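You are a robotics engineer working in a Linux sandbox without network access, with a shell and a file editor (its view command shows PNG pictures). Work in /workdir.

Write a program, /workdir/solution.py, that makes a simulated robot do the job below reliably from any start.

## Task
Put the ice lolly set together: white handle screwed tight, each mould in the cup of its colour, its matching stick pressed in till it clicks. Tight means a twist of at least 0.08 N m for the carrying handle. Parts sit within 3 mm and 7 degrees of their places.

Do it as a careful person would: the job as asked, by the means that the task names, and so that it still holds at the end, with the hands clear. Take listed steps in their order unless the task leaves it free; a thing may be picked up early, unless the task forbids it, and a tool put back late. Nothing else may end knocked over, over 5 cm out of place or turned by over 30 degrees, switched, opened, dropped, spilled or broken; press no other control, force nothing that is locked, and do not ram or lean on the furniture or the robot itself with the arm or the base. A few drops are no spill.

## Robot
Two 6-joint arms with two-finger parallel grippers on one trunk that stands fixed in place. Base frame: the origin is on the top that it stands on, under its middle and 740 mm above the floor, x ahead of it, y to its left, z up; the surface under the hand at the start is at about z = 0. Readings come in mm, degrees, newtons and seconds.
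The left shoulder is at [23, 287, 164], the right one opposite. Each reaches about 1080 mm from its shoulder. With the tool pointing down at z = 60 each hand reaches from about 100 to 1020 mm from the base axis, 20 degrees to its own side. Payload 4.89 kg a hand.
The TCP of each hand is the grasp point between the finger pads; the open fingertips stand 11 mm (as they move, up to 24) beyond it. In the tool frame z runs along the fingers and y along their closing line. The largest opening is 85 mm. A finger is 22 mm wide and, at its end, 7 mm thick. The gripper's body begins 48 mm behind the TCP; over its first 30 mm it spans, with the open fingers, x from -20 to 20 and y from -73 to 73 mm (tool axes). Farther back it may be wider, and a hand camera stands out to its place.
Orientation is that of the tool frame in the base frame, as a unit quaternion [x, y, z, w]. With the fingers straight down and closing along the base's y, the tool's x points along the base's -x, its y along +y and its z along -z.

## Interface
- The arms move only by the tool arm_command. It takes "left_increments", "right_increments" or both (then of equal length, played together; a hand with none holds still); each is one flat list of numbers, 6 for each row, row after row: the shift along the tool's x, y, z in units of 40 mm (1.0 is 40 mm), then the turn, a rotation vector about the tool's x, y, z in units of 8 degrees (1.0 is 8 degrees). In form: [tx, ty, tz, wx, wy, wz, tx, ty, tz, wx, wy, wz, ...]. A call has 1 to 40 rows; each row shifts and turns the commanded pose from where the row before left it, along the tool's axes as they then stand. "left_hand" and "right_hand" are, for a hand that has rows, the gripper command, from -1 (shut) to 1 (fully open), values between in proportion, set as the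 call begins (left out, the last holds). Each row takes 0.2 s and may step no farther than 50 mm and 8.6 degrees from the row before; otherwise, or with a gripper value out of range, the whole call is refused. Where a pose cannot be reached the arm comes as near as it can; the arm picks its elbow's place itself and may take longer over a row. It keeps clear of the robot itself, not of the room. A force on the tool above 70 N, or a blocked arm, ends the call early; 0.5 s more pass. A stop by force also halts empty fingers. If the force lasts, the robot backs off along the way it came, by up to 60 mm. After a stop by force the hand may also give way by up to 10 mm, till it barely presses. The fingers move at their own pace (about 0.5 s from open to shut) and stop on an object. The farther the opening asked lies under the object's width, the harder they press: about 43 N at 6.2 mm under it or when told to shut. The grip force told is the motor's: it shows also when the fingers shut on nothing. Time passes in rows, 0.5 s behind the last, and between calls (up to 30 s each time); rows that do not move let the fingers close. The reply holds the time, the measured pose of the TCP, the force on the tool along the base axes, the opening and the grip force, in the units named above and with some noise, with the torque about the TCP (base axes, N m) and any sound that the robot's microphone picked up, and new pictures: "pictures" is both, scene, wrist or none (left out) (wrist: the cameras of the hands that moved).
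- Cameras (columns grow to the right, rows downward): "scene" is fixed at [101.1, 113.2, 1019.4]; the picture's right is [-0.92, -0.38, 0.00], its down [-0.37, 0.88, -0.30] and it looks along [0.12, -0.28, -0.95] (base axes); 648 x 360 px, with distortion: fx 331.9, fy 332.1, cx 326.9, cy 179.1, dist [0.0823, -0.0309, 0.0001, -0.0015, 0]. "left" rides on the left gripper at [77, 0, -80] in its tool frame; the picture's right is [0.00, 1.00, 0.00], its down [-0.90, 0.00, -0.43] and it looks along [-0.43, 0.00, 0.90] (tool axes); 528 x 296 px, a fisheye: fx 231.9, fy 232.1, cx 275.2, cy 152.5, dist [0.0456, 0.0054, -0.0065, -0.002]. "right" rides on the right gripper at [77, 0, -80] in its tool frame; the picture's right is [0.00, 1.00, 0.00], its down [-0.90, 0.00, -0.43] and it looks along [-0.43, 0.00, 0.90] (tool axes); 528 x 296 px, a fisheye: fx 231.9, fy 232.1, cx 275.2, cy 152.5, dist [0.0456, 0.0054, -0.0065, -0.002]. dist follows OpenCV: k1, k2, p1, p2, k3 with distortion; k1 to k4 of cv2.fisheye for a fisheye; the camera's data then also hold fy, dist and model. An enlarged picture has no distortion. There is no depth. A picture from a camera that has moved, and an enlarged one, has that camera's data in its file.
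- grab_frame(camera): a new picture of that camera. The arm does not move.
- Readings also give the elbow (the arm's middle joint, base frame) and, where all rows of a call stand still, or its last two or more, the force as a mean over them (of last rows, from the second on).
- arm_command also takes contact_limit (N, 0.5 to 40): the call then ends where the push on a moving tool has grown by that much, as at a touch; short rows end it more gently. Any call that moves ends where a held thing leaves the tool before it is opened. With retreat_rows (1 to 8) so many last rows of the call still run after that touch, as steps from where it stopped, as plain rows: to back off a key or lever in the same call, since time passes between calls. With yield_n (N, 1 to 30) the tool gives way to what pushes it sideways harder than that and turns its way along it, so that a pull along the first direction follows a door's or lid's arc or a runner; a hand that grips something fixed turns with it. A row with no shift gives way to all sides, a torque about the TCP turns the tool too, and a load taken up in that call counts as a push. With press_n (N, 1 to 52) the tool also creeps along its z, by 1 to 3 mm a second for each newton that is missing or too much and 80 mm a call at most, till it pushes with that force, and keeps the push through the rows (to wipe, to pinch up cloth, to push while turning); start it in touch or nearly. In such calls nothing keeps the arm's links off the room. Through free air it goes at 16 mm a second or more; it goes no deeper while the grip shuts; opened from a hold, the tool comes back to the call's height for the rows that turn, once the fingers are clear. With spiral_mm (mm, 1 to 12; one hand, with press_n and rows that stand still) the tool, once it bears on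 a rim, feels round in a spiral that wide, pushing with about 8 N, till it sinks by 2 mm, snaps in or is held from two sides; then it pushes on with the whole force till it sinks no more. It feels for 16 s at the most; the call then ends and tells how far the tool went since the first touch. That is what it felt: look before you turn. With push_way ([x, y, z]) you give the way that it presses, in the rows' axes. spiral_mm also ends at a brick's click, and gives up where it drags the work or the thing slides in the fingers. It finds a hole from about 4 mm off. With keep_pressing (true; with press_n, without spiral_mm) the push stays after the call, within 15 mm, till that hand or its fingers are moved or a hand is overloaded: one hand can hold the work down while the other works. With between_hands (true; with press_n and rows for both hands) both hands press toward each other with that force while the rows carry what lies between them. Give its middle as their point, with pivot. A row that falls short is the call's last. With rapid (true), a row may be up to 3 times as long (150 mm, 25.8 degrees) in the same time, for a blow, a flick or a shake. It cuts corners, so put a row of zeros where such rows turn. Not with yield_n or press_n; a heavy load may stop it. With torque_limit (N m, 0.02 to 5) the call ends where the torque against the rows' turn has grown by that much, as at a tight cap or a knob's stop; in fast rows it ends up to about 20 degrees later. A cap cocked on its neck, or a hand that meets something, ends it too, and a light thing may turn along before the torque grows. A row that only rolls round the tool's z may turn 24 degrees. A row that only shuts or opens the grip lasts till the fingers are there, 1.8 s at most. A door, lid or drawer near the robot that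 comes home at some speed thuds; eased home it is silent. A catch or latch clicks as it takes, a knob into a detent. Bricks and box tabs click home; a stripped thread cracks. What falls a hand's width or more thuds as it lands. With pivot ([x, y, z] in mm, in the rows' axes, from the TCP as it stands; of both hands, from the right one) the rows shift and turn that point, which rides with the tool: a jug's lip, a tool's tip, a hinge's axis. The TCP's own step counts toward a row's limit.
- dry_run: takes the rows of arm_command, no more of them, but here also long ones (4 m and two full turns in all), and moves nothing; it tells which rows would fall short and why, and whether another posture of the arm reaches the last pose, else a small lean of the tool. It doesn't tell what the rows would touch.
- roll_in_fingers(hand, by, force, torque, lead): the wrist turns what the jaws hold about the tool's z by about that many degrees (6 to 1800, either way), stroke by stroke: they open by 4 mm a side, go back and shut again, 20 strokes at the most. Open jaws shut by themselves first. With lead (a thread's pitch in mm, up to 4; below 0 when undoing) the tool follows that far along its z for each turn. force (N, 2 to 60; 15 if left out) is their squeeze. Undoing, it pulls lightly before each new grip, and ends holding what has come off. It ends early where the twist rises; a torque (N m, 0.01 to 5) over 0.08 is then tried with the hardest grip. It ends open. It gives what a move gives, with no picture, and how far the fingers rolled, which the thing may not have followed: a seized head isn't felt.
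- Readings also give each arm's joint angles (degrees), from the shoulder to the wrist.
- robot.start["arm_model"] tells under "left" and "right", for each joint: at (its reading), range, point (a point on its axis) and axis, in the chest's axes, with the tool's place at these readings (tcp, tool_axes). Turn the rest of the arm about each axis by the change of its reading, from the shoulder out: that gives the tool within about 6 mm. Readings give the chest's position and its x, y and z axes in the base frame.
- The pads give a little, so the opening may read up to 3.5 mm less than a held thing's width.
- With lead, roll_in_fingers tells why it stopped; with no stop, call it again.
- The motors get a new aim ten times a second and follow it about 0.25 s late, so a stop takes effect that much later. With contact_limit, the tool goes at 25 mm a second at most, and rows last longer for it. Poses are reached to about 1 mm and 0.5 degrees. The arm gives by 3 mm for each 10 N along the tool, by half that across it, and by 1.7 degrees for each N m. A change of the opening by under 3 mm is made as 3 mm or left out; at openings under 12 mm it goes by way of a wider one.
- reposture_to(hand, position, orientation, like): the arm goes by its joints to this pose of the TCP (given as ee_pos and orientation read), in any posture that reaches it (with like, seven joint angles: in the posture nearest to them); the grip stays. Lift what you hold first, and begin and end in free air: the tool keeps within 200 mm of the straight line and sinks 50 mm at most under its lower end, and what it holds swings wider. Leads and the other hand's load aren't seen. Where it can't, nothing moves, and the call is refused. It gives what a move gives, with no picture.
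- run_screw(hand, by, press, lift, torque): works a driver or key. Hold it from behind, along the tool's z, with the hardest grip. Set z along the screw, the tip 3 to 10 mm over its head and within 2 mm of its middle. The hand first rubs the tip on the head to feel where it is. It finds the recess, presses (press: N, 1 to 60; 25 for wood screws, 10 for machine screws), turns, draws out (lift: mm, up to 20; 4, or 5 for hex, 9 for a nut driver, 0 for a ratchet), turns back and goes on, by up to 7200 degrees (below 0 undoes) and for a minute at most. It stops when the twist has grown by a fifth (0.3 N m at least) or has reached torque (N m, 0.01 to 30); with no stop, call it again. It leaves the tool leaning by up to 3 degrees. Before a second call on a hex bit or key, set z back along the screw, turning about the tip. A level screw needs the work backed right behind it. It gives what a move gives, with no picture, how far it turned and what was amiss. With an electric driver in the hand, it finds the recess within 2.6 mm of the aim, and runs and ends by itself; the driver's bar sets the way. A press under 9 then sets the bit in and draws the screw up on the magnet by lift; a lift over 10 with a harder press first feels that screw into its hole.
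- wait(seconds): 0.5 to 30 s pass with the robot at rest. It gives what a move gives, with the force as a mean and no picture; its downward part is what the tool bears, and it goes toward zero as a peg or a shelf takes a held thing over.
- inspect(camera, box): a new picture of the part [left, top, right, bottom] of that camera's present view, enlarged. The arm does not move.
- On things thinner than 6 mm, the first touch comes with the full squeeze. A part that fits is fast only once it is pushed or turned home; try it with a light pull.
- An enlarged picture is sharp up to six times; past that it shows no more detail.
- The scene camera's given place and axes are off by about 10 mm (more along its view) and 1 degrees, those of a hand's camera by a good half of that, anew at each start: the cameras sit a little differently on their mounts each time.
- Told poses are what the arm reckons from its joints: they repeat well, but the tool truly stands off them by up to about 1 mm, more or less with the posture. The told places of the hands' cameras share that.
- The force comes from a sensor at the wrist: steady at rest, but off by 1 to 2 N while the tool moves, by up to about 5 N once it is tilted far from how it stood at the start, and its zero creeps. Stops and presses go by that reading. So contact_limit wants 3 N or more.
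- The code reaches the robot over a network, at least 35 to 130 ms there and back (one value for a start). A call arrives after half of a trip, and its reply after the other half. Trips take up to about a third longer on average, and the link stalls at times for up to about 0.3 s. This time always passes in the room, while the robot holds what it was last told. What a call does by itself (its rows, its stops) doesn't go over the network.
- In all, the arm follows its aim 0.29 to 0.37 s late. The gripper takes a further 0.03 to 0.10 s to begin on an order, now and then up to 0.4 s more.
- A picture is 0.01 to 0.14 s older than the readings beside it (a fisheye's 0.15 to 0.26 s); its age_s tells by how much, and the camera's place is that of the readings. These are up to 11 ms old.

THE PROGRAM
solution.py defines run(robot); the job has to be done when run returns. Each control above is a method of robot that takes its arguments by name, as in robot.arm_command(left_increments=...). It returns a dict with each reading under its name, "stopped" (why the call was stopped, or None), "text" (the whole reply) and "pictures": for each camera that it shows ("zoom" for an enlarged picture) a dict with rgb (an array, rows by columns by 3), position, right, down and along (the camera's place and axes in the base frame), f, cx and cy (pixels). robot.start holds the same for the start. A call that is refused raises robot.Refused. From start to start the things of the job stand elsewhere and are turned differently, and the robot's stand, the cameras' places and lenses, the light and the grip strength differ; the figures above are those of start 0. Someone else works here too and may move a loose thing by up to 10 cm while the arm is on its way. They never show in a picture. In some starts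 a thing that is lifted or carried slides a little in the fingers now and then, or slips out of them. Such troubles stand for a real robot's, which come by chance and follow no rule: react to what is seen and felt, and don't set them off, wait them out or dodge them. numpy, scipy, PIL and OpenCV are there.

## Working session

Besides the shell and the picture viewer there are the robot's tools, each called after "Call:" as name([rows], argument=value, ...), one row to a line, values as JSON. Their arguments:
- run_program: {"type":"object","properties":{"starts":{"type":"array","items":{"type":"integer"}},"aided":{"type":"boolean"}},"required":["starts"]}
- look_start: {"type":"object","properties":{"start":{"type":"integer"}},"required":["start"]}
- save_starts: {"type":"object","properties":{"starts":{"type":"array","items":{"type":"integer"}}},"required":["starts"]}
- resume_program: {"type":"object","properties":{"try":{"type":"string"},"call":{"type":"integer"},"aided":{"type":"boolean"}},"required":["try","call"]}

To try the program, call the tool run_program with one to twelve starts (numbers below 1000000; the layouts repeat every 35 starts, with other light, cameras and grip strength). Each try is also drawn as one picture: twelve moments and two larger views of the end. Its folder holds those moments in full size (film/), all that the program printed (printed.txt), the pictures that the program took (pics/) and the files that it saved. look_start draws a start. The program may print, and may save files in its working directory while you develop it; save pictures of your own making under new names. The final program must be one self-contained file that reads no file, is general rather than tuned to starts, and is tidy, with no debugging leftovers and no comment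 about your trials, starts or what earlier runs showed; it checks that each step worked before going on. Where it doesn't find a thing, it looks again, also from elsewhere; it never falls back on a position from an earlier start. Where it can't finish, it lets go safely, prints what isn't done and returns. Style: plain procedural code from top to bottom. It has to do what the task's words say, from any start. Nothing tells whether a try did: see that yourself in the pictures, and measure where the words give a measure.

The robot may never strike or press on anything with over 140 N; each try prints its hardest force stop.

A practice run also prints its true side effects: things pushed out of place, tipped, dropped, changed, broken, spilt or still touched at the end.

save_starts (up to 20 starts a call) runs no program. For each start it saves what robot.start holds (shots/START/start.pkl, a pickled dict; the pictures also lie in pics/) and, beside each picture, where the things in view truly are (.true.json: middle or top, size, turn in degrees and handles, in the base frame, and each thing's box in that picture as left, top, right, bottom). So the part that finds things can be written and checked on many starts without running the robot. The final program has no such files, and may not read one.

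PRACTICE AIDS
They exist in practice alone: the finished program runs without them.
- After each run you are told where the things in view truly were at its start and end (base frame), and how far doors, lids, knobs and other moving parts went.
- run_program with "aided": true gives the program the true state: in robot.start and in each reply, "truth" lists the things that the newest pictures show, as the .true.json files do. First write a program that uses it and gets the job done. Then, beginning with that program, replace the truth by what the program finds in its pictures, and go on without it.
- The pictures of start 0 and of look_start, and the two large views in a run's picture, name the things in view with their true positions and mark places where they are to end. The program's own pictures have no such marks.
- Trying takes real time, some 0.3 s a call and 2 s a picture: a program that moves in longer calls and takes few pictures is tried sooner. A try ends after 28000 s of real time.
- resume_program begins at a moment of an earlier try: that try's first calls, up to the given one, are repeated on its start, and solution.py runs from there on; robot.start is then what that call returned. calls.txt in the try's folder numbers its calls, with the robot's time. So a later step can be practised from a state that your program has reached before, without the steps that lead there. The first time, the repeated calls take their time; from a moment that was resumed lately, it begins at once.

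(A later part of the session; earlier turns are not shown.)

```bash
cd /workdir; cat src/a_motion.py src/b_camera.py
```

```text
"""Puts the ice lolly set together: the handle first, then the moulds, then the sticks.

Everything is found with the hand cameras, by fitting the outlines of simple solids to
colour masks.  A part that lies on the table is picked up by one hand and passed to the
other, which takes it by its top end and sets it in from above.

Lengths are in mm, angles in degrees, poses are 4 x 4 matrices in the base frame.  A part's
own z axis points up when it is in its place, and its origin is its middle.
"""
import cv2
import numpy as np
from scipy import ndimage
from scipy.spatial.transform import Rotation

HANDS = ("left", "right")
OTHER = {"left": "right", "right": "left"}
SIDE = {"left": 1.0, "right": -1.0}
COLOURS = ("yellow", "green", "orange", "pink", "blue", "purple")   # in the order of the cups round the stand
PARTS = ["white handle"] + [f"{colour} {part}" for part in ("mould", "stick") for colour in COLOURS]
UP = np.array([0.0, 0.0, 1.0])

# Solids, as slices (z0, z1, radius at z0, radius at z1, half size x, half size y, x, y):
# a rectangle with a round border, so a box, a cylinder or a cone.
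SHAPES = {
    "mould": [(-41, 41, 15, 18.2, 0, 0, 0, 0)],
    "stick": [(-46, -1, 0.4, 0.4, 4.8, 1.6, 0, 0), (-1, 5, 12.5, 15.5, 0, 0, 0, 0),
              (5, 9, 21.8, 21.8, 0, 0, 0, 0), (9, 45.5, 2.3, 2.3, 6.5, 3.5, 0, 0)],
    "handle": [(-60, -56, 17, 17, 0, 0, 0, 0), (-56, -42, 17, 7, 0, 0, 0, 0), (-42, 29.5, 7, 7, 0, 0, 0, 0),
               (29.5, 37, 9.7, 14.8, 0, 0, 0, 0), (37, 53, 14.8, 14.8, 0, 0, 0, 0), (53, 60, 14.8, 9.6, 0, 0, 0, 0)],
    "stand": [(3, 7.5, 88, 88, 0, 0, 0, 0), (0, 27, 80, 80, 0, 0, 0, 0), (26, 38, 4, 4, 0, 0, 0, 0)],
    "holder": [(56, 61.5, 0, 0, 66, 104, 0, 0), (0, 56, 0, 0, 66, 3, 0, 101), (0, 56, 0, 0, 66, 3, 0, -101)],
    "leaflet": [(0, 328, 0, 0, 4, 210, 4, 0)],
    "room": [(0, 100, 48, 48, 0, 0, 0, 0), (100, 1000, 32, 32, 0, 0, -15, 0),       # the robot's camera post
             (0, 270, 0, 0, 150, 300, 610, 660), (0, 150, 0, 0, 250, 300, 450, 730)],  # the next work place
    "walls": [(0, 1500, 0, 0, 100, 1500, 100, 0), (0, 1500, 0, 0, 1500, 100, 0, -100)],
}

CUP = (7.5, 26, 19.4, 19.7)
CUP_CIRCLE = 60
SEAT_HEIGHT = {"handle": 86, "mould": 49, "stick": 85}   # of a part's middle, when it is in its place
RING = np.array([(np.cos(t), np.sin(t)) for t in np.radians(np.arange(4.5, 360, 9))])

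now = {}      # the latest readings
cameras = {}  # each hand camera's lens, its told and its true place on the hand, and its colour gains
arms = {}     # each arm's joint axes, limits and collision spheres
things = {}   # name -> pose of all that stands or lies in the room
held = {}     # hand -> (name, the part's pose in the tool frame)
done = set()  # the parts that are in their places
clicked = set()   # the parts that were heard to click


class Failed(Exception):
    """A step did not work."""


# ---------------------------------------------------------------- geometry

def unit(v):
    return v / np.linalg.norm(v, axis=-1, keepdims=True)


def shift(x=0.0, y=0.0, z=0.0):
    pose = np.eye(4)
    pose[:3, 3] = x, y, z
    return pose


def turn(x=0.0, y=0.0, z=0.0):
    pose = np.eye(4)
    pose[:3, :3] = cv2.Rodrigues(np.radians([x, y, z]))[0]
    return pose


def frame(origin, z_axis, x_hint):
    """The pose at origin with that z axis, and with its x axis as near to x_hint as can be."""
    z = unit(np.array(z_axis, float))
    y = unit(np.cross(z, x_hint))
    pose = np.eye(4)
    pose[:3] = np.column_stack([np.cross(y, z), y, z, origin])
    return pose


def apply(pose, points):
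    return points @ np.swapaxes(pose[..., :3, :3], -1, -2) + pose[..., None, :3, 3]


def inv(pose):
    return np.linalg.inv(pose)


def angle(a, b):
    return np.degrees(np.arccos(np.clip(np.dot(unit(a), unit(b)), -1, 1)))


def step_between(a, b):
    """Shift and rotation vector that lead from pose a to pose b, in the axes of a."""
    relative = inv(a) @ b
    return relative[:3, 3], Rotation.from_matrix(relative[:3, :3]).as_rotvec(degrees=True)


def line(a, b, step=30.0, turn_step=7.0):
    """Evenly spaced poses from a (left out) to b."""
    move, spin = step_between(a, b)
    count = int(max(1, np.ceil(np.linalg.norm(move) / step), np.ceil(np.linalg.norm(spin) / turn_step)))
    return [a @ shift(*move * i / count) @ turn(*spin * i / count) for i in range(1, count + 1)]


def kind(name):
    return name.split()[-1]


# ---------------------------------------------------------------- the arms' model

def load_arms(start):
    chest = np.eye(4)
    chest[:3] = np.column_stack([*start["chest axes"], start["chest position"]])
    moving = [0, 1, 3, 4, 5, 6]
    for hand in HANDS:
        model = start["arm_model"][hand]
        points = apply(chest, np.array(model["point"], float)[moving])
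        axes = unit(np.array(model["axis"], float)[moving] @ chest[:3, :3].T)
        base, shoulder, elbow, wrist1, wrist2, flange = points
        out = unit(shoulder - base)
        tool = chest @ frame(model["tcp"], model["tool_axes"][2], model["tool_axes"][0])
        wrist3 = flange - 100 * tool[:3, 2]
        upper = elbow + out * np.dot(shoulder - elbow, out)
        links = [(0, base - 130 * UP, base + 10 * UP, 66), (1, base, shoulder + 20 * out, 64),
                 (2, shoulder, upper, 50), (2, upper + 12 * out, elbow, 62), (3, elbow, wrist1, 44),
                 (3, wrist1 - 15 * out, wrist2, 46), (4, wrist2, wrist3, 46),
                 (5, wrist2 + 0.8 * (wrist2 - wrist3) * 0.3, wrist2, 46), (5, wrist3 - 20 * tool[:3, 2], flange, 44)]
        spheres = [(link, *(a + (b - a) * t), radius) for link, a, b, radius in links
                   for t in np.linspace(0, 1, int(np.linalg.norm(b - a) / 45) + 2)]
        arms[hand] = {"points": points, "axes": axes, "at": np.array(model["at"], float)[moving], "tool": tool,
                      "range": np.array(model["range"], float)[moving], "spheres": np.array(spheres)}


def link_poses(hand, q):
    """How each link has moved from the model's posture, for joint angles q (..., 6)."""
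    arm = arms[hand]
    pose = np.broadcast_to(np.eye(4), q.shape[:-1] + (4, 4))
    poses = [pose]
    for i in range(6):
        spin = np.radians(q[..., i] - arm["at"][i])[..., None, None]
        cross = np.cross(np.eye(3), arm["axes"][i])
        joint = np.zeros(pose.shape)
        joint[..., :3, :3] = np.eye(3) + np.sin(spin) * cross + (1 - np.cos(spin)) * (cross @ cross)
        joint[..., :3, 3] = arm["points"][i] - joint[..., :3, :3] @ arm["points"][i]
        joint[..., 3, 3] = 1
        pose = pose @ joint
        poses.append(pose)
    return np.stack(poses, axis=-3)


def tool_at(hand, q):
    return link_poses(hand, q)[..., 6, :, :] @ arms[hand]["tool"]


def solve(hand, goals, seed=None):
    """Joint angles (elbow up) for tool poses (n, 4, 4), and which of them are well within the limits."""
    arm = arms[hand]
    goals = np.asarray(goals)
    if seed is None:
        reach = goals[:, :3, 3] - 242 * goals[:, :3, 2] - arm["points"][0]
        bearing = -SIDE[hand] * np.arctan2(reach[:, 1], reach[:, 0])
        offset = np.arcsin(133 / np.maximum(np.hypot(reach[:, 0], reach[:, 1]), 140))
        q = np.tile([0.0, 5.0, 95.0, 100.0, 90.0, 0.0], (len(goals), 1))
        q[:, 0] = np.degrees(bearing - offset)
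        start = tool_at(hand, q)
        roll = np.arctan2(np.sum(goals[:, :3, 0] * start[:, :3, 1], -1), np.sum(goals[:, :3, 0] * start[:, :3, 0], -1))
        q[:, 5] = np.degrees(roll) * np.sign(np.dot(arm["axes"][5], arm["tool"][:3, 2]))
    else:
        q = np.array(np.broadcast_to(seed, (len(goals), 6)))
    for _ in range(30):
        links = link_poses(hand, q)
        tool = links[:, 6] @ arm["tool"]
        spin = Rotation.from_matrix(goals[:, :3, :3] @ np.swapaxes(tool[:, :3, :3], 1, 2)).as_rotvec()
        error = np.hstack([goals[:, :3, 3] - tool[:, :3, 3], 300 * spin])
        if np.abs(error).max() < 0.02:
            break
        axes = np.einsum("njab,jb->nja", links[:, :6, :3, :3], arm["axes"])
        points = np.einsum("njab,jb->nja", links[:, :6, :3, :3], arm["points"]) + links[:, :6, :3, 3]
        jacobian = np.concatenate([np.cross(axes, tool[:, None, :3, 3] - points), 300 * axes], axis=2)
        change = np.linalg.solve(jacobian @ np.swapaxes(jacobian, 1, 2) + 25 * np.eye(6), jacobian @ error[..., None])
        change = np.degrees(change[..., 0])
        q = q + change / np.maximum(1, np.abs(change).max(axis=1, keepdims=True) / 15)
    if seed is None:
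        q[:, 5] = (q[:, 5] + 180) % 360 - 180
    inside = np.all((q > arm["range"][:, 0] + 2) & (q < arm["range"][:, 1] - 2), axis=1)
    return q, inside & (np.abs(error).max(axis=1) < 0.5) & (q[:, 2] > 18) & (np.abs(q[:, 4] - 90) < 70)


def tool_pose(hand):
    pose = shift(*now[hand + "_ee_pos"])
    pose[:3, :3] = Rotation.from_quat(now[hand + "_orientation"]).as_matrix()
    return pose


def joints(hand):
    return solve(hand, [tool_pose(hand)], np.delete(now[hand + "_joint angles"], 2))[0][0]


# ---------------------------------------------------------------- clearance

def tip_depth(width):
    """How far the fingertips stand beyond the TCP at that opening."""
    return np.sqrt(57 ** 2 - (width / 2 - 7.7) ** 2) - 33


def hand_spheres(width):
    """Spheres (x, y, z, radius) in the tool frame that fill the gripper and its camera."""
    tip, half = tip_depth(width), width / 2
    spheres = [(80, 0, -98, 23), (52, 0, -115, 12), (-43, 0, -103, 27), (0, 0, -125, 40), (0, 0, -160, 40)]
    for side in (1, -1):
        spheres += [(x, side * (half + 3.5), tip - 3.5, 3.7) for x in (-7.7, 0, 7.7)]
        spheres += [(0, side * 12, -68, 23), (0, side * 22, -90, 23)]
        knuckle, heel = np.array([half + 24, tip - 51]), np.array([58, -57 - 0.33 * width])
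        for x in (-1, 1):
            spheres += [(5 * x, side * (half + 6.5), tip - back, 6.8) for back in (11, 21, 31)]
            spheres += [(7 * x, side * (half + 9), tip - 45, 10)]
            spheres += [(6 * x, side * y, z, 10.5) for y, z in np.linspace(knuckle, heel, 4)]
    return np.array(spheres, float)


def part_spheres(name):
    spheres = []
    for z0, z1, r0, r1, a, b, _, _ in SHAPES[kind(name)]:
        radius = max(r0, r1) + max(a, b)
        if z1 - z0 < radius:
            around = np.radians(np.arange(0, 360, 30))
            spheres += [((radius - 4) * np.cos(t), (radius - 4) * np.sin(t), (z0 + z1) / 2, 4.5) for t in around]
        else:
            spheres += [(0, 0, z, radius) for z in np.linspace(z0 + radius / 2, z1 - radius / 2, 5)]
    return np.array(spheres, float)


def distance_to(name, pose, points):
    """Signed distance of points from a thing's solid."""
    local = apply(inv(pose), points)
    nearest = np.full(points.shape[:-1], np.inf)
    for z0, z1, r0, r1, a, b, x, y in SHAPES[kind(name)]:
        dx, dy = np.abs(local[..., 0] - x) - a, np.abs(local[..., 1] - y) - b
        radius = np.interp(local[..., 2], [z0, z1], [r0, r1])
        across = np.hypot(np.maximum(dx, 0), np.maximum(dy, 0)) + np.minimum(np.maximum(dx, dy), 0) - radius
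        along = np.maximum(z0 - local[..., 2], local[..., 2] - z1)
        outside = np.hypot(np.maximum(across, 0), np.maximum(along, 0))
        nearest = np.minimum(nearest, outside + np.minimum(np.maximum(across, along), 0))
    return nearest


def robot_spheres(hand, q, width, load=None):
    """Centres (n, m, 3), radii and link numbers of an arm's spheres; the hand is link 6, its load link 7."""
    arm = arms[hand]
    links = link_poses(hand, q)
    tool = links[:, 6] @ arm["tool"]
    numbers = arm["spheres"][:, 0].astype(int)
    centres = apply(links[:, numbers], arm["spheres"][:, None, 1:4])[:, :, 0]
    groups = [(centres, arm["spheres"][:, 4], numbers)]
    gripper = hand_spheres(width)
    groups.append((apply(tool, gripper[:, :3]), gripper[:, 3], np.full(len(gripper), 6)))
    if load:
        part = part_spheres(load[0])
        groups.append((apply(tool @ load[1], part[:, :3]), part[:, 3], np.full(len(part), 7)))
    return tuple(np.concatenate(column, axis=-2 if i == 0 else 0) for i, column in enumerate(zip(*groups)))


def gap_between(centres, radii, other_centres, other_radii):
    square = (np.sum(centres ** 2, -1)[..., None] + np.sum(other_centres ** 2, -1)[..., None, :]
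              - 2 * centres @ np.swapaxes(other_centres, -1, -2))
    return (np.sqrt(np.maximum(square, 0)) - radii[:, None] - other_radii).min(axis=(-1, -2))


def gaps_to_all(hand, q, width, load=None, ignore=(), other_q=None):
    """The gaps, for each posture (n, 6), to the table (the first column is that of the fingers and the load), to each
    thing and to the robot, with the other arm where it is or at other_q.  Gaps to the walls count threefold."""
    centres, radii, link = robot_spheres(hand, q, width, load)
    points, sizes = centres[:, link >= 2], radii[link >= 2]
    heights, tips = centres[..., 2] - radii, (link == 7) | (radii < 7)
    gaps = [heights[:, tips].min(axis=1), heights[:, ~tips & (link >= 2)].min(axis=1)]
    gaps += [(distance_to(name, pose, points) - sizes).min(axis=1) * (3 if name == "walls" else 1)
             for name, pose in things.items() if name not in ignore]
    gaps += [gap_between(centres[:, outer], radii[outer], centres[:, inner], radii[inner])
             for outer, inner in ((link >= 5, link <= 2), (link >= 6, link == 3))]
    other = OTHER[hand]
    other_q = joints(other) if other_q is None else other_q
    theirs, their_radii, _ = robot_spheres(other, other_q[None], now[other + "_width"], held.get(other))
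    return np.column_stack(gaps + [gap_between(points, sizes, theirs[0], their_radii)])


def clearance(hand, q, width, load=None, ignore=(), other_q=None):
    """The least gap for each posture; the fingers and the load may come close to the table."""
    gaps = gaps_to_all(hand, q, width, load, ignore, other_q)
    return np.minimum(6 * gaps[:, 0], gaps[:, 1:].min(axis=1))


# ---------------------------------------------------------------- moving

def follow(robot, hand, poses, rest=1, **options):
    """Leads the tool through the poses, a row each, and lets it settle.  Returns why it stopped, or None."""
    rows, last = [], tool_pose(hand)
    for pose in poses:
        move, spin = step_between(last, pose)
        rows.append([*move / 40, *spin / 8])
        last = pose
    rows += [[0.0] * 6] * rest
    for first in range(0, len(rows), 40):
        flat = [float(value) for row in rows[first:first + 40] for value in row]
        now.update(robot.arm_command(**{hand + "_increments": flat}, **options))
        if "heard: snap" in now["text"] and hand in held:
            clicked.add(held[hand][0])
        if now["stopped"]:
            break
    return now["stopped"]


def slide(robot, hand, goal, step=25.0, **options):
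    """Moves the tool in a straight line."""
    return follow(robot, hand, line(tool_pose(hand), goal, step), **options)


def set_opening(robot, hand, width):
    follow(robot, hand, [], rest=3, **{hand + "_hand": float(np.clip(width / 42.5 - 1, -1, 1))})
    return now[hand + "_width"]


def between(hand, a, b, step):
    """Postures from a (left out) to b, so close that the tool steps by at most that much, and by 7 degrees."""
    fine = a + (b - a) * np.linspace(0, 1, 61)[:, None]
    tool = tool_at(hand, fine)
    moves = np.linalg.norm(np.diff(tool[:, :3, 3], axis=0), axis=1) / step
    cosines = (np.einsum("nab,nab->n", tool[1:, :3, :3], tool[:-1, :3, :3]) - 1) / 2
    spins = np.degrees(np.arccos(np.clip(cosines, -1, 1))) / 7
    length = np.r_[0, np.cumsum(np.maximum(moves, spins) + 1e-9)]
    marks = np.linspace(0, length[-1], int(length[-1]) + 2)[1:]
    return a + (b - a) * np.interp(marks, length, np.linspace(0, 1, 61))[:, None]


def raised(hand, q):
    """A posture, and ways to raise the tool from it: straight up, aslant, or by stretching the elbow."""
    moves = [shift(z=rise) for rise in (50, 110, 200)] + [shift(*60 * way, 110) for way in RING[::10]]
    higher, good = solve(hand, np.array(moves) @ tool_at(hand, q), q)
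    return [q, *higher[good], *(q - bend * np.array([0, 0, 1, 1, 0, 0]) for bend in (10, 20, 35) if q[2] - bend > 20)]


def plan_route(hand, goal):
    """Postures to pass on a short and clear way to the goal posture, or None."""
    start, width, load = joints(hand), now[hand + "_width"], held.get(hand)
    rated = {}

    def room(q):
        """The gaps, with a wish to pass over things that may have been moved unseen."""
        gaps = gaps_to_all(hand, q, width, load)
        gaps[:, 0] = np.minimum(gaps[:, 0], np.maximum(gaps[:, 0] - 70, 10))
        return gaps

    ends = [(room(q[None]), tool_at(hand, q)[:3, 3]) for q in (start, goal)]

    def ease(a, b):
        """The least gap on a leg, up to 25, but for what the route's ends make unavoidable; narrow gaps weigh more."""
        if (*a, *b) not in rated:
            q = between(hand, a, b, 15.0)
            gaps, way = room(q), tool_at(hand, q)[:, :3, 3]
            unavoidable = np.min([gap - 2 + np.linalg.norm(way - end, axis=1)[:, None] / 10 for gap, end in ends], axis=0)
            gap = gaps[gaps < unavoidable].min(initial=25)
            rated[(*a, *b)] = min(gap, 4 * gap - 24)
        return rated[(*a, *b)]

    def length(route):
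        return np.linalg.norm(np.diff(route, axis=0) * [1, 1, 1, 0.5, 0.5, 0.3], axis=1).sum()

    ups, downs = raised(hand, start), raised(hand, goal)
    vias = (start + goal) / 2 + np.random.default_rng(0).normal([0, -5, -15, -15, 0, 0], [20, 15, 15, 15, 15, 0], (60, 6))
    routes = [[start, up, down, goal] for up in ups for down in downs]
    routes += [[start, ups[i % len(ups)], via, downs[i // 7 % len(downs)], goal] for i, via in enumerate(vias)
               if 25 < via[2] < 155 and 25 < via[4] < 155]
    best, best_score = None, -np.inf
    for route in sorted(routes, key=length):
        if 25 - length(route) / 8 <= best_score:
            break
        needed = max(-30, best_score + length(route) / 8)
        legs = list(zip(route, route[1:]))
        if all(ease(*leg) > needed for leg in legs[-1:] + legs):
            best, best_score = route, min(ease(*leg) for leg in legs) - length(route) / 8
    return best


def travel(robot, hand, goal, rest=1):
    """Takes the hand to a pose on a way that is clear of everything known."""
    q, good = solve(hand, [goal])
    route = plan_route(hand, q[0]) if good[0] else None
    if route is None:
        raise Failed(f"no clear way for the {hand} hand")
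    step = 35.0 if hand in held else 45.0
    way = np.vstack([between(hand, a, b, step) for a, b in zip(route, route[1:]) if a is not b])
    stopped = follow(robot, hand, tool_at(hand, way), rest)
    move, spin = step_between(tool_pose(hand), goal)
    if stopped or np.linalg.norm(move) > 5 or np.linalg.norm(spin) > 3:
        raise Failed(f"the {hand} hand did not arrive ({stopped})")


# ---------------------------------------------------------------- pictures

# Hue, how far it may be off, least and greatest saturation, least brightness.
TINTS = {"yellow": (58, 17, 0.42, 2, 0.12), "green": (112, 24, 0.34, 2, 0.06), "orange": (20, 17, 0.55, 2, 0.1),
         "pink": (333, 32, 0.22, 2, 0.1), "blue": (215, 18, 0.42, 2, 0.08), "purple": (265, 28, 0.28, 2, 0.08),
         "white": (0, 999, -1, 0.13, 0.35), "wood": (34, 10, 0.22, 0.56, 0.2), "table": (162, 28, 0.11, 0.38, 0.08)}
TABLE_RGB = np.array([0.76, 1.0, 0.94])


def camera_pose(view):
    return view["told"] @ cameras[view["hand"]]["mount"]


def project(view, points):
    """The pixels that show points of the base frame."""
    local = apply(inv(camera_pose(view)), points)
    off_axis = np.maximum(np.hypot(local[..., 0], local[..., 1]), 1e-9)
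    if view["dist"] is None:
        spread = off_axis / np.maximum(local[..., 2], 1.0)
    else:
        theta = np.minimum(np.arctan2(off_axis, local[..., 2]), 1.4)
        spread = theta * np.polyval([*view["dist"][::-1], 1], theta ** 2)
    return local[..., :2] * (spread / off_axis)[..., None] * view["focal"] + view["centre"]


def make_view(hand, data):
    return {"hand": hand, "rgb": data["rgb"], "told": frame(data["position"], data["along"], data["right"]),
            "dist": data.get("dist"), "focal": np.array([data["f"], data.get("fy", data["f"])]),
            "centre": np.array([data["cx"], data["cy"]])}


def load_cameras(start):
    for hand in HANDS:
        view = make_view(hand, start["pictures"][hand])
        cameras[hand] = {"lens": view, "on tool": inv(tool_pose(hand)) @ view["told"], "mount": np.eye(4), "gains": np.ones(3)}


def wide_view(robot, hand):
    return make_view(hand, robot.grab_frame(camera=hand)["pictures"][hand])


def close_view(robot, hand, points):
    """An enlarged picture that holds the points."""
    lens = cameras[hand]["lens"]
    pixels = project({**lens, "told": tool_pose(hand) @ cameras[hand]["on tool"]}, points)
    size = np.array(lens["rgb"].shape[1::-1])
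    middle = np.clip((pixels.min(axis=0) + pixels.max(axis=0)) / 2, 30, size - 30)
    half = np.ptp(pixels, axis=0).max() / 2 + 12
    box = [*np.maximum(middle - half, 0), *np.minimum(middle + half, size)]
    return make_view(hand, robot.inspect(camera=hand, box=[int(side) for side in box])["pictures"]["zoom"])


def balance_colours(hand, views):
    """Takes out a camera's colour cast, by the colour of the table."""
    rgb = np.vstack([cv2.blur(view["rgb"], (3, 3)) for view in views])
    hue, saturation, value = cv2.split(cv2.cvtColor(rgb.astype(np.float32) / 255, cv2.COLOR_RGB2HSV))
    table = np.median(rgb[(np.abs(hue - 160) < 40) & (np.abs(saturation - 0.3) < 0.2) & (value > 0.15)], axis=0)
    cameras[hand]["gains"] = TABLE_RGB * table[1] / table


def tint(view, colour):
    """How surely each pixel has a colour, from -1 to 1."""
    if "hsv" not in view:
        rgb = np.where(view["rgb"] > 250, 1, view["rgb"] * cameras[view["hand"]]["gains"] / 255).astype(np.float32)
        view["smooth"] = cv2.GaussianBlur(rgb, (0, 0), 1.0 if view["dist"] is None else 0.5)
        view["hsv"] = cv2.split(cv2.cvtColor(view["smooth"], cv2.COLOR_RGB2HSV))
    if colour not in view:
        hue, saturation, value = view["hsv"]
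        middle, half, palest, deepest, darkest = TINTS[colour]
        margins = [(half - np.abs((hue - middle + 180) % 360 - 180)) / 12, (saturation - palest) / 0.12,
                   (deepest - saturation) / 0.1, (value - darkest) / 0.08]
        view[colour] = np.clip(np.min(margins, axis=0), -1, 1)
    return view[colour]


def read_at(image, pixels):
    """The image's values at the pixels (rows, columns, 2); NaN outside of it."""
    return cv2.remap(image, pixels.astype(np.float32), None, cv2.INTER_LINEAR, borderValue=(np.nan,) * 4)
```

```bash
cd /workdir; cat src/b_fit.py src/b_find.py
```

```text
# ---------------------------------------------------------------- fitting outlines

ON_TABLE = (20, 20, 0.001, 0.001, 0.001, 20)
ANYWHERE = (20, 20, 20, 20, 20, 20)


def cup_place(colour):
    """Where that colour's cup stands on the stand; the white handle's place is the middle."""
    if colour not in COLOURS:
        return np.zeros(2)
    return CUP_CIRCLE * turn(z=60 * COLOURS.index(colour))[:2, 0]


def place(name):
    """The pose in which a part is to end."""
    return things["stand"] @ shift(*cup_place(name.split()[0]), SEAT_HEIGHT[kind(name)])


def pieces(name):
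    """What shows of a thing: (colour, slices) for each of its colours.  The stand shows with the parts that it has."""
    if name != "stand":
        return [("wood" if name == "holder" else name.split()[0], SHAPES[kind(name)])]
    slices = {colour: [(*CUP, 0, 0, *cup_place(colour))] for colour in COLOURS[1:]}
    slices["yellow"] = SHAPES["stand"][:1]
    for part in sorted(done):
        colour, rise = part.split()[0], SEAT_HEIGHT[kind(part)]
        slices[colour] = slices.get(colour, []) + [(z0 + rise, z1 + rise, *sizes, *cup_place(colour))
                                                   for z0, z1, *sizes, _, _ in SHAPES[kind(part)]]
    return list(slices.items())


def corners(piece):
    """Points round the two ends of a slice."""
    z0, z1, r0, r1, a, b, x, y = piece
    ring = np.vstack([RING * radius + np.sign(RING) * [a, b] + [x, y] for radius in (r0, r1)])
    return np.column_stack([ring, np.repeat([z0, z1], len(RING))])


def outline(slices, eye):
    """Points on the outline of a solid as it is seen from eye, and the directions that lead out of it there."""
    look = inv(frame(eye, -eye, [0.8, 0.6, 0.001]))
    points, normals, owners, cones = [], [], [], []
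    for number, piece in enumerate(slices):
        ring = corners(piece)
        local = apply(look, ring)
        hull = ring[cv2.convexHull((local[:, :2] / local[:, 2:]).astype(np.float32), returnPoints=False)[:, 0]]
        sides = np.roll(hull, -1, axis=0) - hull
        across = np.cross(sides, unit(hull - eye))
        lengths = np.linalg.norm(across, axis=1) + 1e-9
        ends = np.cumsum(lengths)
        marks = np.arange(1.0, ends[-1], 2.0)
        side = np.searchsorted(ends, marks)
        cones.append(across / lengths[:, None])
        points.append(hull[side] + sides[side] * (1 - (ends[side] - marks) / lengths[side])[:, None])
        normals.append(cones[-1][side])
        owners.append(np.full(len(marks), number))
    points, normals, owners = map(np.concatenate, (points, normals, owners))
    covered = [((points + 0.5 * normals - eye) @ cone.T).max(axis=1) < 0 for cone in cones]
    free = ~np.any(covered, axis=0)
    return points[free], normals[free]


def edges(view, name, pose, reach):
    """Looks across a thing's outline for the edges of its colour.  A row for each point of the outline: the point, the
    way out, how far out the edge is (NaN without one), the size of a pixel there, and whether it is in plain sight."""
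    eye = camera_pose(view)[:3, 3]
    found = []
    for colour, slices in pieces(name):
        points, normals = outline(slices, apply(inv(pose), eye[None])[0])
        points, normals = apply(pose, points), normals @ pose[:3, :3].T
        pixels = project(view, points)
        outward = project(view, points + normals) - pixels
        grain = 1 / np.maximum(np.linalg.norm(outward, axis=1, keepdims=True), 0.01)
        span = reach + 2.5 * grain
        steps = np.linspace(-1, 1, 21) * span
        middles, aside = (steps[:, 1:] + steps[:, :-1]) / 2, span / 20 + 1.2 * grain + 0.2

        def across(image, offsets):
            return read_at(image, pixels[:, None] + offsets[..., None] * outward[:, None])

        inside, outside = across(tint(view, colour), middles - aside), across(tint(view, colour), middles + aside)
        table_inside, table_outside = (across(tint(view, "table"), middles + way) > 0 for way in (-aside, aside))
        shiny_rim = table_outside & ~table_inside & (across(tint(view, colour), middles - aside - 3) > 0)
        glare = shiny_rim | ((across(view["hsv"][2], middles - aside) > 0.96) & (outside < 0))
        change = np.sum(np.diff(across(view["smooth"], steps), axis=1) ** 2, axis=2)
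        peak = (change >= np.roll(change, 1, axis=1)) & (change >= np.roll(change, -1, axis=1))
        contrast = np.abs(across(view["smooth"], middles - aside) - across(view["smooth"], middles + aside)).max(axis=2)
        own_colour_behind = (inside > 0) & (outside > 0) & (contrast > 0.07) & (grain < 0.6) & (reach <= 2)
        trust = np.where((inside - outside > 0.5) | glare, 1, 1e-3 * own_colour_behind)
        merit = np.where(peak, trust * change * (1 - (middles / span) ** 2) ** 3, 0)
        best = merit.argmax(axis=1)[:, None]
        around = np.nan_to_num(change) ** 2 * (np.abs(np.arange(20) - best) <= 2) + 1e-20
        offset = np.where(merit.max(axis=1) > 0, np.sum(around * middles, axis=1) / around.sum(axis=1), np.nan)
        plain = table_inside[:, 10] | (inside[:, 10] > 0)
        found.append(np.column_stack([points, normals, offset, grain, plain])[~np.isnan(inside[:, 10])])
    return np.vstack(found)


def equations(found, reach, centre):
    """Weighted linear equations for the small shift and turn (in the axes of centre) that lay an outline on its edges."""
    found = found[np.isfinite(found[:, 6])]
    points, normals = apply(inv(centre), found[:, :3]), found[:, 3:6] @ centre[:3, :3]
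    offset, grain = found[:, 6], found[:, 7]
    weight = (1 - np.minimum(np.abs(offset) / (reach + 1.5 * grain), 1) ** 2) / (1 + 3 * grain)
    return np.hstack([normals, np.radians(np.cross(points, normals))]) * weight[:, None], offset * weight


def fit(views, name, pose, freedom, axes=np.eye(4), reaches=(8, 8, 5, 5, 3, 3, 2, 1.5, 1, 1)):
    """Moves a pose till the thing's outline lies on its edges in all views.  freedom says how far (mm, degrees) it may
    be off along and about the axes."""
    stiffness = np.diag(1 / np.array(freedom, float))
    moved = np.zeros(6)
    for reach in reaches:
        centre = shift(*pose[:3, 3] - axes[:3, 3]) @ axes
        matrix, target = equations(np.vstack([edges(view, name, pose, reach) for view in views]), reach, centre)
        step = np.linalg.lstsq(np.vstack([matrix, stiffness]), np.r_[target, -stiffness @ moved], rcond=None)[0]
        pose = centre @ shift(*step[:3]) @ turn(*step[3:]) @ inv(centre) @ pose
        moved += step
    return pose


def support(views, name, pose):
    """The share of the outline that lies on edges of the right colour; where it seems hidden, it counts for less."""
    found = np.vstack([edges(view, name, pose, 1.0) for view in views])
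    hits = np.nan_to_num(1 - np.minimum(np.abs(found[:, 6]) / (1.5 + 1.2 * found[:, 7]), 1) ** 2)
    return hits.sum() / (np.where((hits > 0) | (found[:, 8] > 0), 1, 0.4).sum() + 10)


def calibrate(views):
    """Fits the stand's place and how both cameras truly sit on their hands, together."""
    stiffness = np.diag(1 / np.array([99, 99, 1e-3, 1e-3, 1e-3, 99] + [5, 5, 5, 0.7, 0.7, 0.7] * 2))
    moved = np.zeros(18)
    for reach in (12, 12, 9, 9, 6, 6, 4, 4, 3, 2, 2, 1.5, 1, 1, 1):
        matrices, targets = [stiffness], [-stiffness @ moved]
        for view in views:
            found = edges(view, "stand", things["stand"], reach)
            by_stand, target = equations(found, reach, things["stand"])
            by_camera = -equations(found, reach, camera_pose(view))[0]
            matrices.append(np.hstack([by_stand] + [by_camera * (hand == view["hand"]) for hand in HANDS]))
            targets.append(target)
        step = np.linalg.lstsq(np.vstack(matrices), np.concatenate(targets), rcond=None)[0]
        moved += step
        stand, *mounts = [shift(*part[:3]) @ turn(*part[3:]) for part in step.reshape(3, 6)]
        things["stand"] = things["stand"] @ stand
        for hand, mount in zip(HANDS, mounts):
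            cameras[hand]["mount"] = cameras[hand]["mount"] @ mount


# ---------------------------------------------------------------- finding things

# How a part comes to rest: its axis's tilt and the height of its middle.
RESTS = {"mould": [(0, 41), (88, 16.5), (180, 41)], "stick": [(109, 23.5), (0, 57)], "handle": [(91, 16), (0, 60)]}


def evidence(views, colour, points):
    """From -1 to 1: how well the views agree that the points (rows, columns, 3) lie in a thing of that colour."""
    total, count = 0, 1
    for view in views:
        if ("votes", colour) not in view:
            view["votes", colour] = np.select([tint(view, colour) > 0, tint(view, "table") > 0], [1, -1], -0.25).astype(np.float32)
        value = np.nan_to_num(read_at(view["votes", colour], project(view, points)))
        total, count = total + value, count + np.abs(value)
    return total / count


def scan(views, pattern, yaws):
    """The pose on the table at which a pattern of (colour, x, y, z, weight) matches best, and how well."""
    step = 3
    x, y = np.meshgrid(np.arange(-30, 690, step), np.arange(-780, 480, step), indexing="ij")
    maps = {(colour, z): cv2.blur(evidence(views, colour, np.dstack([x, y, 0 * x + z])), (3, 3))
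            for colour, z in {(row[0], row[3]) for row in pattern}}
    best, pose = -np.inf, None
    for yaw in yaws:
        total = 0
        for colour, dx, dy, z, weight in pattern:
            dx, dy = turn(z=yaw)[:2, :2] @ [dx, dy] / step
            total = total + weight * cv2.warpAffine(maps[colour, z], np.array([[1, 0, -dy], [0, 1, -dx]]), x.shape[::-1])
        if total.max() > best:
            best, pose = total.max(), shift(x.flat[total.argmax()], y.flat[total.argmax()]) @ turn(z=yaw)
    return pose, best / sum(row[4] > 0 for row in pattern)


def scan_for_stand(views):
    pattern = [(colour, *(cup_place(colour) + 17 * way), 22, 1) for colour in COLOURS[1:] for way in RING[::8]]
    return scan(views, pattern, range(0, 360, 8))[0]


def find_furniture(views):
    """Finds what the arms have to keep clear of: the stick holder, the leaflet and the wall by the table's edge."""
    border = np.sign(RING[::4]) * np.minimum(np.abs(RING[::4]) * 1.5, 1)
    pattern = [("wood", *(way * [66 - 8 * sign, 104 - 8 * sign]), 60, sign) for way in border for sign in (1, -1)]
    holder, match = scan(views, pattern, range(0, 180, 6))
    if match > 0.4:
        things["holder"] = fit(views, "holder", holder, ON_TABLE)
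    pattern = [("table", -5 * sign, y, 0, sign) for y in range(-200, 201, 25) for sign in (1, -1)]
    pattern += [("table", 0.73 * z, side * (210 + 6 * sign), z, sign) for z in (10, 30, 50) for side in (1, -1) for sign in (1, -1)]
    leaflet, match = scan(views, pattern, range(-6, 7))
    if match > 0.3:
        things["leaflet"] = leaflet @ turn(y=36)
    pattern = [("table", x, y, 0, np.sign(y)) for x in range(-150, 151, 30) for y in (30, 6, -6, -30)]
    edge, match = scan(views, pattern, [0])
    if match > 0.3 and edge[1, 3] < -500:
        things["walls"] = shift(things["walls"][0, 3], edge[1, 3] - 7)


def blobs(views, colour):
    """The middles of the part-sized patches of a colour that no known thing accounts for, the plainest first."""
    grid = np.stack(np.meshgrid(np.arange(0, 660, 7), np.arange(-640, 470, 7), np.arange(8, 170, 9)), axis=-1)
    volume = np.maximum(evidence(views, colour, grid.reshape(len(grid), -1, 3)), 0).reshape(grid.shape[:3])
    volume *= distance_to("stand", things["stand"], grid) > 4
    volume = ndimage.gaussian_filter(volume ** 2, 1) - ndimage.gaussian_filter(volume ** 2, 4)
    peaks = (volume == ndimage.maximum_filter(volume, 5)) & (volume > 0.03)
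    seeds = grid[peaks][np.argsort(-volume[peaks])]
    for name, pose in things.items():
        if name.startswith(colour):
            seeds = seeds[distance_to(name, pose, seeds) > 3]
    return seeds[apply(inv(things["leaflet"]), seeds)[:, 0] < -8][:8]


def lowest(name, pose):
    return apply(pose, np.vstack([corners(piece) for piece in SHAPES[kind(name)]]))[:, 2].min()


def match(views, name, pose, offsets):
    """Shifts a pose by the offset that brings its outline nearest to borders of its colour; gives a score too."""
    colour, total, count = name.split()[0], 0, 30
    for view in views:
        if ("border", colour) not in view:
            mask = (tint(view, colour) > 0).astype(np.uint8)
            view["border", colour] = sum(cv2.distanceTransform(side, cv2.DIST_L2, 3) for side in (mask, 1 - mask)) - 1
        eye, middle = camera_pose(view)[:3, 3], pose[None, :3, 3]
        points = apply(pose, outline(SHAPES[kind(name)], apply(inv(pose), eye[None])[0])[0][::3])
        pixels = project(view, points) + (project(view, middle + offsets) - project(view, middle))[:, None]
        gaps = read_at(view["border", colour], pixels) * np.linalg.norm(middle - eye) / view["focal"][0]
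        total, count = total + np.nansum(1 - np.minimum(gaps / 6, 1), axis=1), count + np.isfinite(gaps).sum(axis=1)
    return np.max(total / count), shift(*offsets[np.argmax(total / count)]) @ pose


def guesses(views, name, seed, attitudes):
    """The likeliest poses of a part round a seed point, for attitudes (tilt, height of the middle or None for any)."""
    cube = np.mgrid[-8:9:4, -8:9:4, -8:9:4].reshape(3, -1).T
    options = []
    for tilt, height in attitudes:
        for yaw in np.linspace(0, 360, 1 + int(23 * np.sin(np.radians(tilt))), endpoint=False):
            pose = shift(*seed[:2], height or seed[2]) @ turn(z=yaw) @ turn(y=tilt)
            along = np.arange(0, SHAPES[kind(name)][-1][1], 12) * np.array([[1], [-1]])
            offsets = (along.reshape(-1, 1, 1) * pose[:3, 2] + cube).reshape(-1, 3) * [1, 1, height is None]
            options.append(match(views, name, pose, 4 * np.unique(np.round(offsets / 4), axis=0)))
    return sorted(options, key=lambda option: -option[0])[:3]


def settle(views, name, pose):
    """Fits a part's pose; one that is nearly upright at a height where it can rest is set so exactly."""
    pose = fit(views, name, pose, ANYWHERE)
    for tilt, height in RESTS[kind(name)]:
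        if tilt == 0 and pose[2, 2] > 0.99 and abs(pose[2, 3] - height) < 5:
            pose = fit(views, name, frame([*pose[:2, 3], height], UP, pose[:3, 0]), ON_TABLE, reaches=(3, 2, 1))
    return pose, support(views, name, pose) * (lowest(name, pose) > -6)


def search(views, name, last_seen):
    """A part's pose, or None: where it was last seen, else resting anywhere on the table, else in any attitude."""
    found, best = (None, 0) if last_seen is None else settle(views, name, last_seen)
    if best > 0.65:
        return found
    seeds = blobs(views, name.split()[0])
    for attitudes in (RESTS[kind(name)], [(tilt, None) for tilt in range(0, 181, 20)]):
        for seed in seeds:
            for score, rough in guesses(views, name, seed, attitudes):
                pose, share = settle(views, name, rough) if score > 0.3 else (None, 0)
                if share > best:
                    found, best = pose, share
            if best > 0.75:
                break
        if best > 0.6:
            break
    return found if best > 0.42 else None
```

```bash
cd /workdir; cat src/c_survey.py src/c_grasp.py
```

```text
# ---------------------------------------------------------------- looking round

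PARK = {"left": shift(380, 340, 340) @ turn(y=180), "right": shift(400, -320, 340) @ turn(y=180)}
# Camera place, the point it looks at, and the way the fingers point from it.
SURVEY = {"left": [((330, 270, 440), (290, 210, 0), 0), ((400, 90, 400), (330, 20, 0), -90),
                   ((130, 90, 400), (200, 60, 0), 75), ((210, -110, 320), (250, -100, 0), -20)],
          "right": [((350, -330, 440), (320, -300, 0), 0), ((420, -150, 400), (330, -160, 0), 90),
                    ((150, -150, 400), (220, -170, 0), -75), ((230, 10, 320), (260, -10, 0), 20)]}


def park(robot, hand):
    if np.linalg.norm(tool_pose(hand)[:3, 3] - PARK[hand][:3, 3]) > 10:
        travel(robot, hand, PARK[hand])


def tour(robot, hand, viewpoints, subject=None):
    """Pictures from those of the viewpoints that the camera can get to: wide ones, or close ones of a thing."""
    views = []
    park(robot, OTHER[hand])
    for eye, target, heading in viewpoints:
        goal = frame(eye, np.subtract(target, eye), turn(z=heading)[:3, 1]) @ inv(cameras[hand]["on tool"])
        if rate(hand, [[goal]], now[hand + "_width"], held.get(hand))[0] > 10:
            travel(robot, hand, goal, rest=2)
            views.append(close_view(robot, hand, extent(subject, things[subject])) if subject else wide_view(robot, hand))
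    return views


def extent(name, pose):
    return apply(pose, np.vstack([corners(piece) for piece in SHAPES[kind(name)]]))


def move_stand(pose):
    things["stand"] = pose
    things.update({name: place(name) for name in done})


def first_survey(robot):
    """Finds the furniture and the stand, and tunes both cameras on the stand.  Gives the wide views."""
    views = []
    for hand in HANDS:
        taken = tour(robot, hand, SURVEY[hand])
        balance_colours(hand, taken)
        views += taken
    things["stand"] = scan_for_stand(views)
    calibrate(views)
    if support(views, "stand", things["stand"]) < 0.5:
        del things["stand"]
        raise Failed("the stand is not to be seen")
    find_furniture(views)
    middle = things["stand"][:3, 3]
    near = {heading: middle + turn(z=heading)[:3, :3] @ [-60, 0, 250] for heading in (-60, 60)}
    close = [view for hand in HANDS[::-1]
             for view in tour(robot, hand, [(eye, middle, heading) for heading, eye in near.items()], "stand")]
    calibrate(views + close)
    return views


def survey(robot):
    """Looks over the whole table, checks the parts that are in place, and finds the others."""
    if "stand" not in things:
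        views = first_survey(robot)
    else:
        order = sorted(HANDS, key=lambda hand: -np.linalg.norm(tool_pose(hand)[:3, 3] - PARK[hand][:3, 3]))
        views = [view for hand in order for view in tour(robot, hand, SURVEY[hand])]
        poses = [fit(views, "stand", pose, ON_TABLE) for pose in (things["stand"], scan_for_stand(views))]
        move_stand(max(poses, key=lambda pose: support(views, "stand", pose)))
        find_furniture(views)
    for name in sorted(done, reverse=True):
        covered = kind(name) == "mould" and name.replace("mould", "stick") in done
        if not covered and support(views, name, fit(views, name, place(name), (1,) * 6, reaches=(3, 2, 1))) < 0.25:
            done.remove(name)
    loose = [name for name in PARTS if name not in done and name not in [load[0] for load in held.values()]]
    last_seen = {name: things.pop(name, None) for name in loose}
    for name in loose:
        pose = search(views, name, last_seen[name])
        if pose is not None:
            things[name] = pose


# ---------------------------------------------------------------- choosing grasps and places

# For a part held by its top end: where the fingertips come on its axis, and the opening to take and leave it with.
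TOP_GRASP = {"mould": (19, 48), "stick": (19, 30), "handle": (31, 44)}
# For a part picked up from the side: places on its axis, the best first, with the opening to take it with.
SIDE_GRASPS = {"mould": [(-14, 50), (-26, 46), (22, 52)], "stick": [(-28, 24), (-20, 24), (-36, 24), (30, 34)],
               "handle": [(-5, 32), (-22, 32), (12, 32), (45, 46)]}
LOOK_GAP = 40   # how far short of a grasp the hand stops to look
ENTRY = {"handle": 12, "mould": 18, "stick": 51}   # how far above its seat a part begins to go in
HOVER = 22      # how far above that it is aimed
ROLLS = np.arange(0, 360, 15)


def top_grasp(name, roll, lean=0):
    """The tool's pose in the part's frame when it holds the part by the top end."""
    return shift(z=TOP_GRASP[kind(name)][0] + 11.5) @ turn(z=roll) @ turn(y=180 + lean) @ shift(z=-12)


def held_by_top(in_hand):
    return in_hand[2, 2] < -0.9 and in_hand[2, 3] > 20


def rate(hand, ways, width, load=None, ignore=()):
    """The least clearance on each of several short ways of the tool (steps, ways, 4, 4), with the other arm parked;
    very low where a step is out of reach."""
    parked = solve(OTHER[hand], [PARK[OTHER[hand]]])[0][0]
    q, gap = None, np.inf
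    for goals in ways:
        q, good = solve(hand, goals, q)
        gap = np.minimum(gap, np.where(good, clearance(hand, q, width, load, ignore, parked), -1000.0))
    return gap


def approach(goals, backs):
    """The ways that lead along the tool's axis to the goals."""
    return [goals @ shift(z=-back) for back in backs]


def rate_rolls(hand, name, in_hand):
    """For each turn of a held part about its axis: the tool's pose at the part's place, and the clearance there."""
    goals = np.array([place(name) @ turn(z=roll) @ inv(in_hand) for roll in ROLLS])
    ways = [shift(z=rise) @ goals for rise in (0, 25, 50, ENTRY[kind(name)] + HOVER)]
    return goals, rate(hand, ways, TOP_GRASP[kind(name)][1], ignore=[name])


def choose_roll(hand):
    """How to turn a held part about its axis to set it in.  Sticks go parallel, as the leaflet shows, where they can."""
    name, in_hand = held[hand]
    goals, gap = rate_rolls(hand, name, in_hand)
    if gap.max() < 1.5:
        return None
    outward = goals[:, :2, 0] @ (place(name) - things["stand"])[:2, 3] / CUP_CIRCLE
    score = np.minimum(gap, 10) + 3 * outward + 12 * (ROLLS % 180 == 0) * (kind(name) == "stick")
    score += np.minimum(rate(hand, [shift(z=100) @ goals], 85), 60) / 20
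    return ROLLS[np.where(gap < 1.5, -np.inf, score).argmax()]


def near_place(name):
    """Whether a loose part stands in its place already, though perhaps not pressed home."""
    off = things[name][:3, 3] - place(name)[:3, 3]
    return np.hypot(*off[:2]) < 5 and off[2] < 9 and things[name][2, 2] > 0.98


def list_grasps(name):
    """Ways to pick up a part: the tool's pose in the part's frame, the opening, and how awkward it is."""
    pose = things[name]
    axis = pose[:3, 2]
    grasps = []
    if axis[2] > 0.4:
        rolls = range(0, 360, 90 if kind(name) == "stick" else 20)
        leans = (0,) if kind(name) == "handle" else (0, -10, 10, -20, 20)
        grasps += [(top_grasp(name, roll, lean), TOP_GRASP[kind(name)][1], abs(lean) / 2) for roll in rolls for lean in leans]
    if near_place(name):
        return grasps
    for lean in (0, 14, 28, 42):
        for heading in np.degrees(np.arctan2(axis[1], axis[0])) + np.arange(0, 360, 45 if lean else 360):
            way = (turn(z=heading) @ turn(y=lean))[:3, :3] @ -UP
            for rank, (spot, opening) in enumerate(SIDE_GRASPS[kind(name)]):
                grasp = inv(pose) @ frame(pose[:3, 3] + spot * axis, way, axis + 1e-3 * pose[:3, 0]) @ shift(z=-15)
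                blocks_top = spot > 15 or angle(way, -axis) < 70
                cost = 10 + rank + lean / 7 + 20 * abs(way @ np.cross(axis, UP)) + 30 * blocks_top
                grasps += [(grasp @ turn(z=flip), opening, cost) for flip in (0, 180)]
    return grasps


def choose_grasp(name):
    """The hand, the tool's pose in the part's frame, and the opening with which to pick up a part."""
    pose, listed = things[name], list_grasps(name)
    cramped = {hand: 10 - np.clip(rate_rolls(hand, name, inv(top_grasp(name, 0)))[1].max(), -20, 10) for hand in HANDS}
    options = []
    for hand in HANDS:
        far_side = 2 * (SIDE[hand] * (pose[1, 3] - 60) < 0)
        for opening in {way[1] for way in listed}:
            grasps, _, costs = zip(*[way for way in listed if way[1] == opening])
            goals = pose @ np.array(grasps)
            gaps = rate(hand, approach(goals, (100, LOOK_GAP, 20, 0)), opening, ignore=[name])
            room = np.minimum(rate(hand, approach(goals, [100]), opening), 40)
            for i in np.flatnonzero((gaps > 1) & (rate(hand, [goals], opening) > 0)):
                setter = hand if held_by_top(inv(grasps[i])) else OTHER[hand]
                score = min(gaps[i], 14) + room[i] / 10 - costs[i] - far_side - cramped[setter]
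                options.append((score, hand, grasps[i], opening))
    if not options:
        raise Failed(f"no way to take hold of the {name}")
    return max(options, key=lambda option: option[0])[1:]


def choose_meeting(giver):
    """Where to pass a part on: its pose, and the taker's tool pose in the part's frame; None if it can't be done."""
    name, in_hand = held[giver]
    taker, tool, opening = OTHER[giver], inv(in_hand), TOP_GRASP[kind(name)][1]
    square = frame([0, 0, 0], UP, -tool[:3, 2] + 1e-3 * tool[:3, 0])
    slant = angle(tool[:3, 2], -UP) / 2
    spots = np.array([(x, y, z, heading, lean) for x in (260, 340, 420) for y in range(-320, 321, 80)
                      for z in (130, 190, 260) for heading in (-25, 0, 25) for lean in (-10, 5)])
    poses = np.array([shift(x, y, z) @ turn(z=90 * SIDE[taker] + heading) @ turn(y=slant + lean) @ turn(z=180) @ inv(square)
                      for x, y, z, heading, lean in spots])
    gaps = rate(giver, approach(poses @ tool, (0, 70)), 30, held[giver])
    spots, poses, gaps = spots[gaps > 15], poses[gaps > 15], gaps[gaps > 15]
    if len(spots) == 0:
        return None
    mine, radii, link = robot_spheres(giver, solve(giver, poses @ tool)[0], now[giver + "_width"] + 20)
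    below = poses[:, :3, 3] * [1, 1, 0] + 30 * UP
    open_table = np.min([distance_to(other, pose, below) for other, pose in things.items()], axis=0)
    options = []
    for roll in (90, -90):
        grasp = square @ top_grasp(name, roll)
        ways = approach(poses @ grasp, (100, 0))
        gap = np.minimum(gaps, rate(taker, ways, opening))
        for goals in ways:
            theirs, their_radii, their_link = robot_spheres(taker, solve(taker, goals)[0], opening)
            gap = np.min([gap, gap_between(mine, radii, theirs, their_radii) + 14,
                          gap_between(mine[:, link < 6], radii[link < 6], theirs, their_radii) - 10,
                          gap_between(mine, radii, theirs[:, their_link < 6], their_radii[their_link < 6]) - 10], axis=0)
        scores = np.minimum(gap, 35) + np.minimum(open_table, 70) / 3 - spots[:, 2] / 10 - np.abs(spots[:, 3]) / 25
        options += [(score, pose, grasp) for score, pose, room in zip(scores, poses, gap) if room > 15]
    return max(options, key=lambda option: option[0])[1:] if options else None
```

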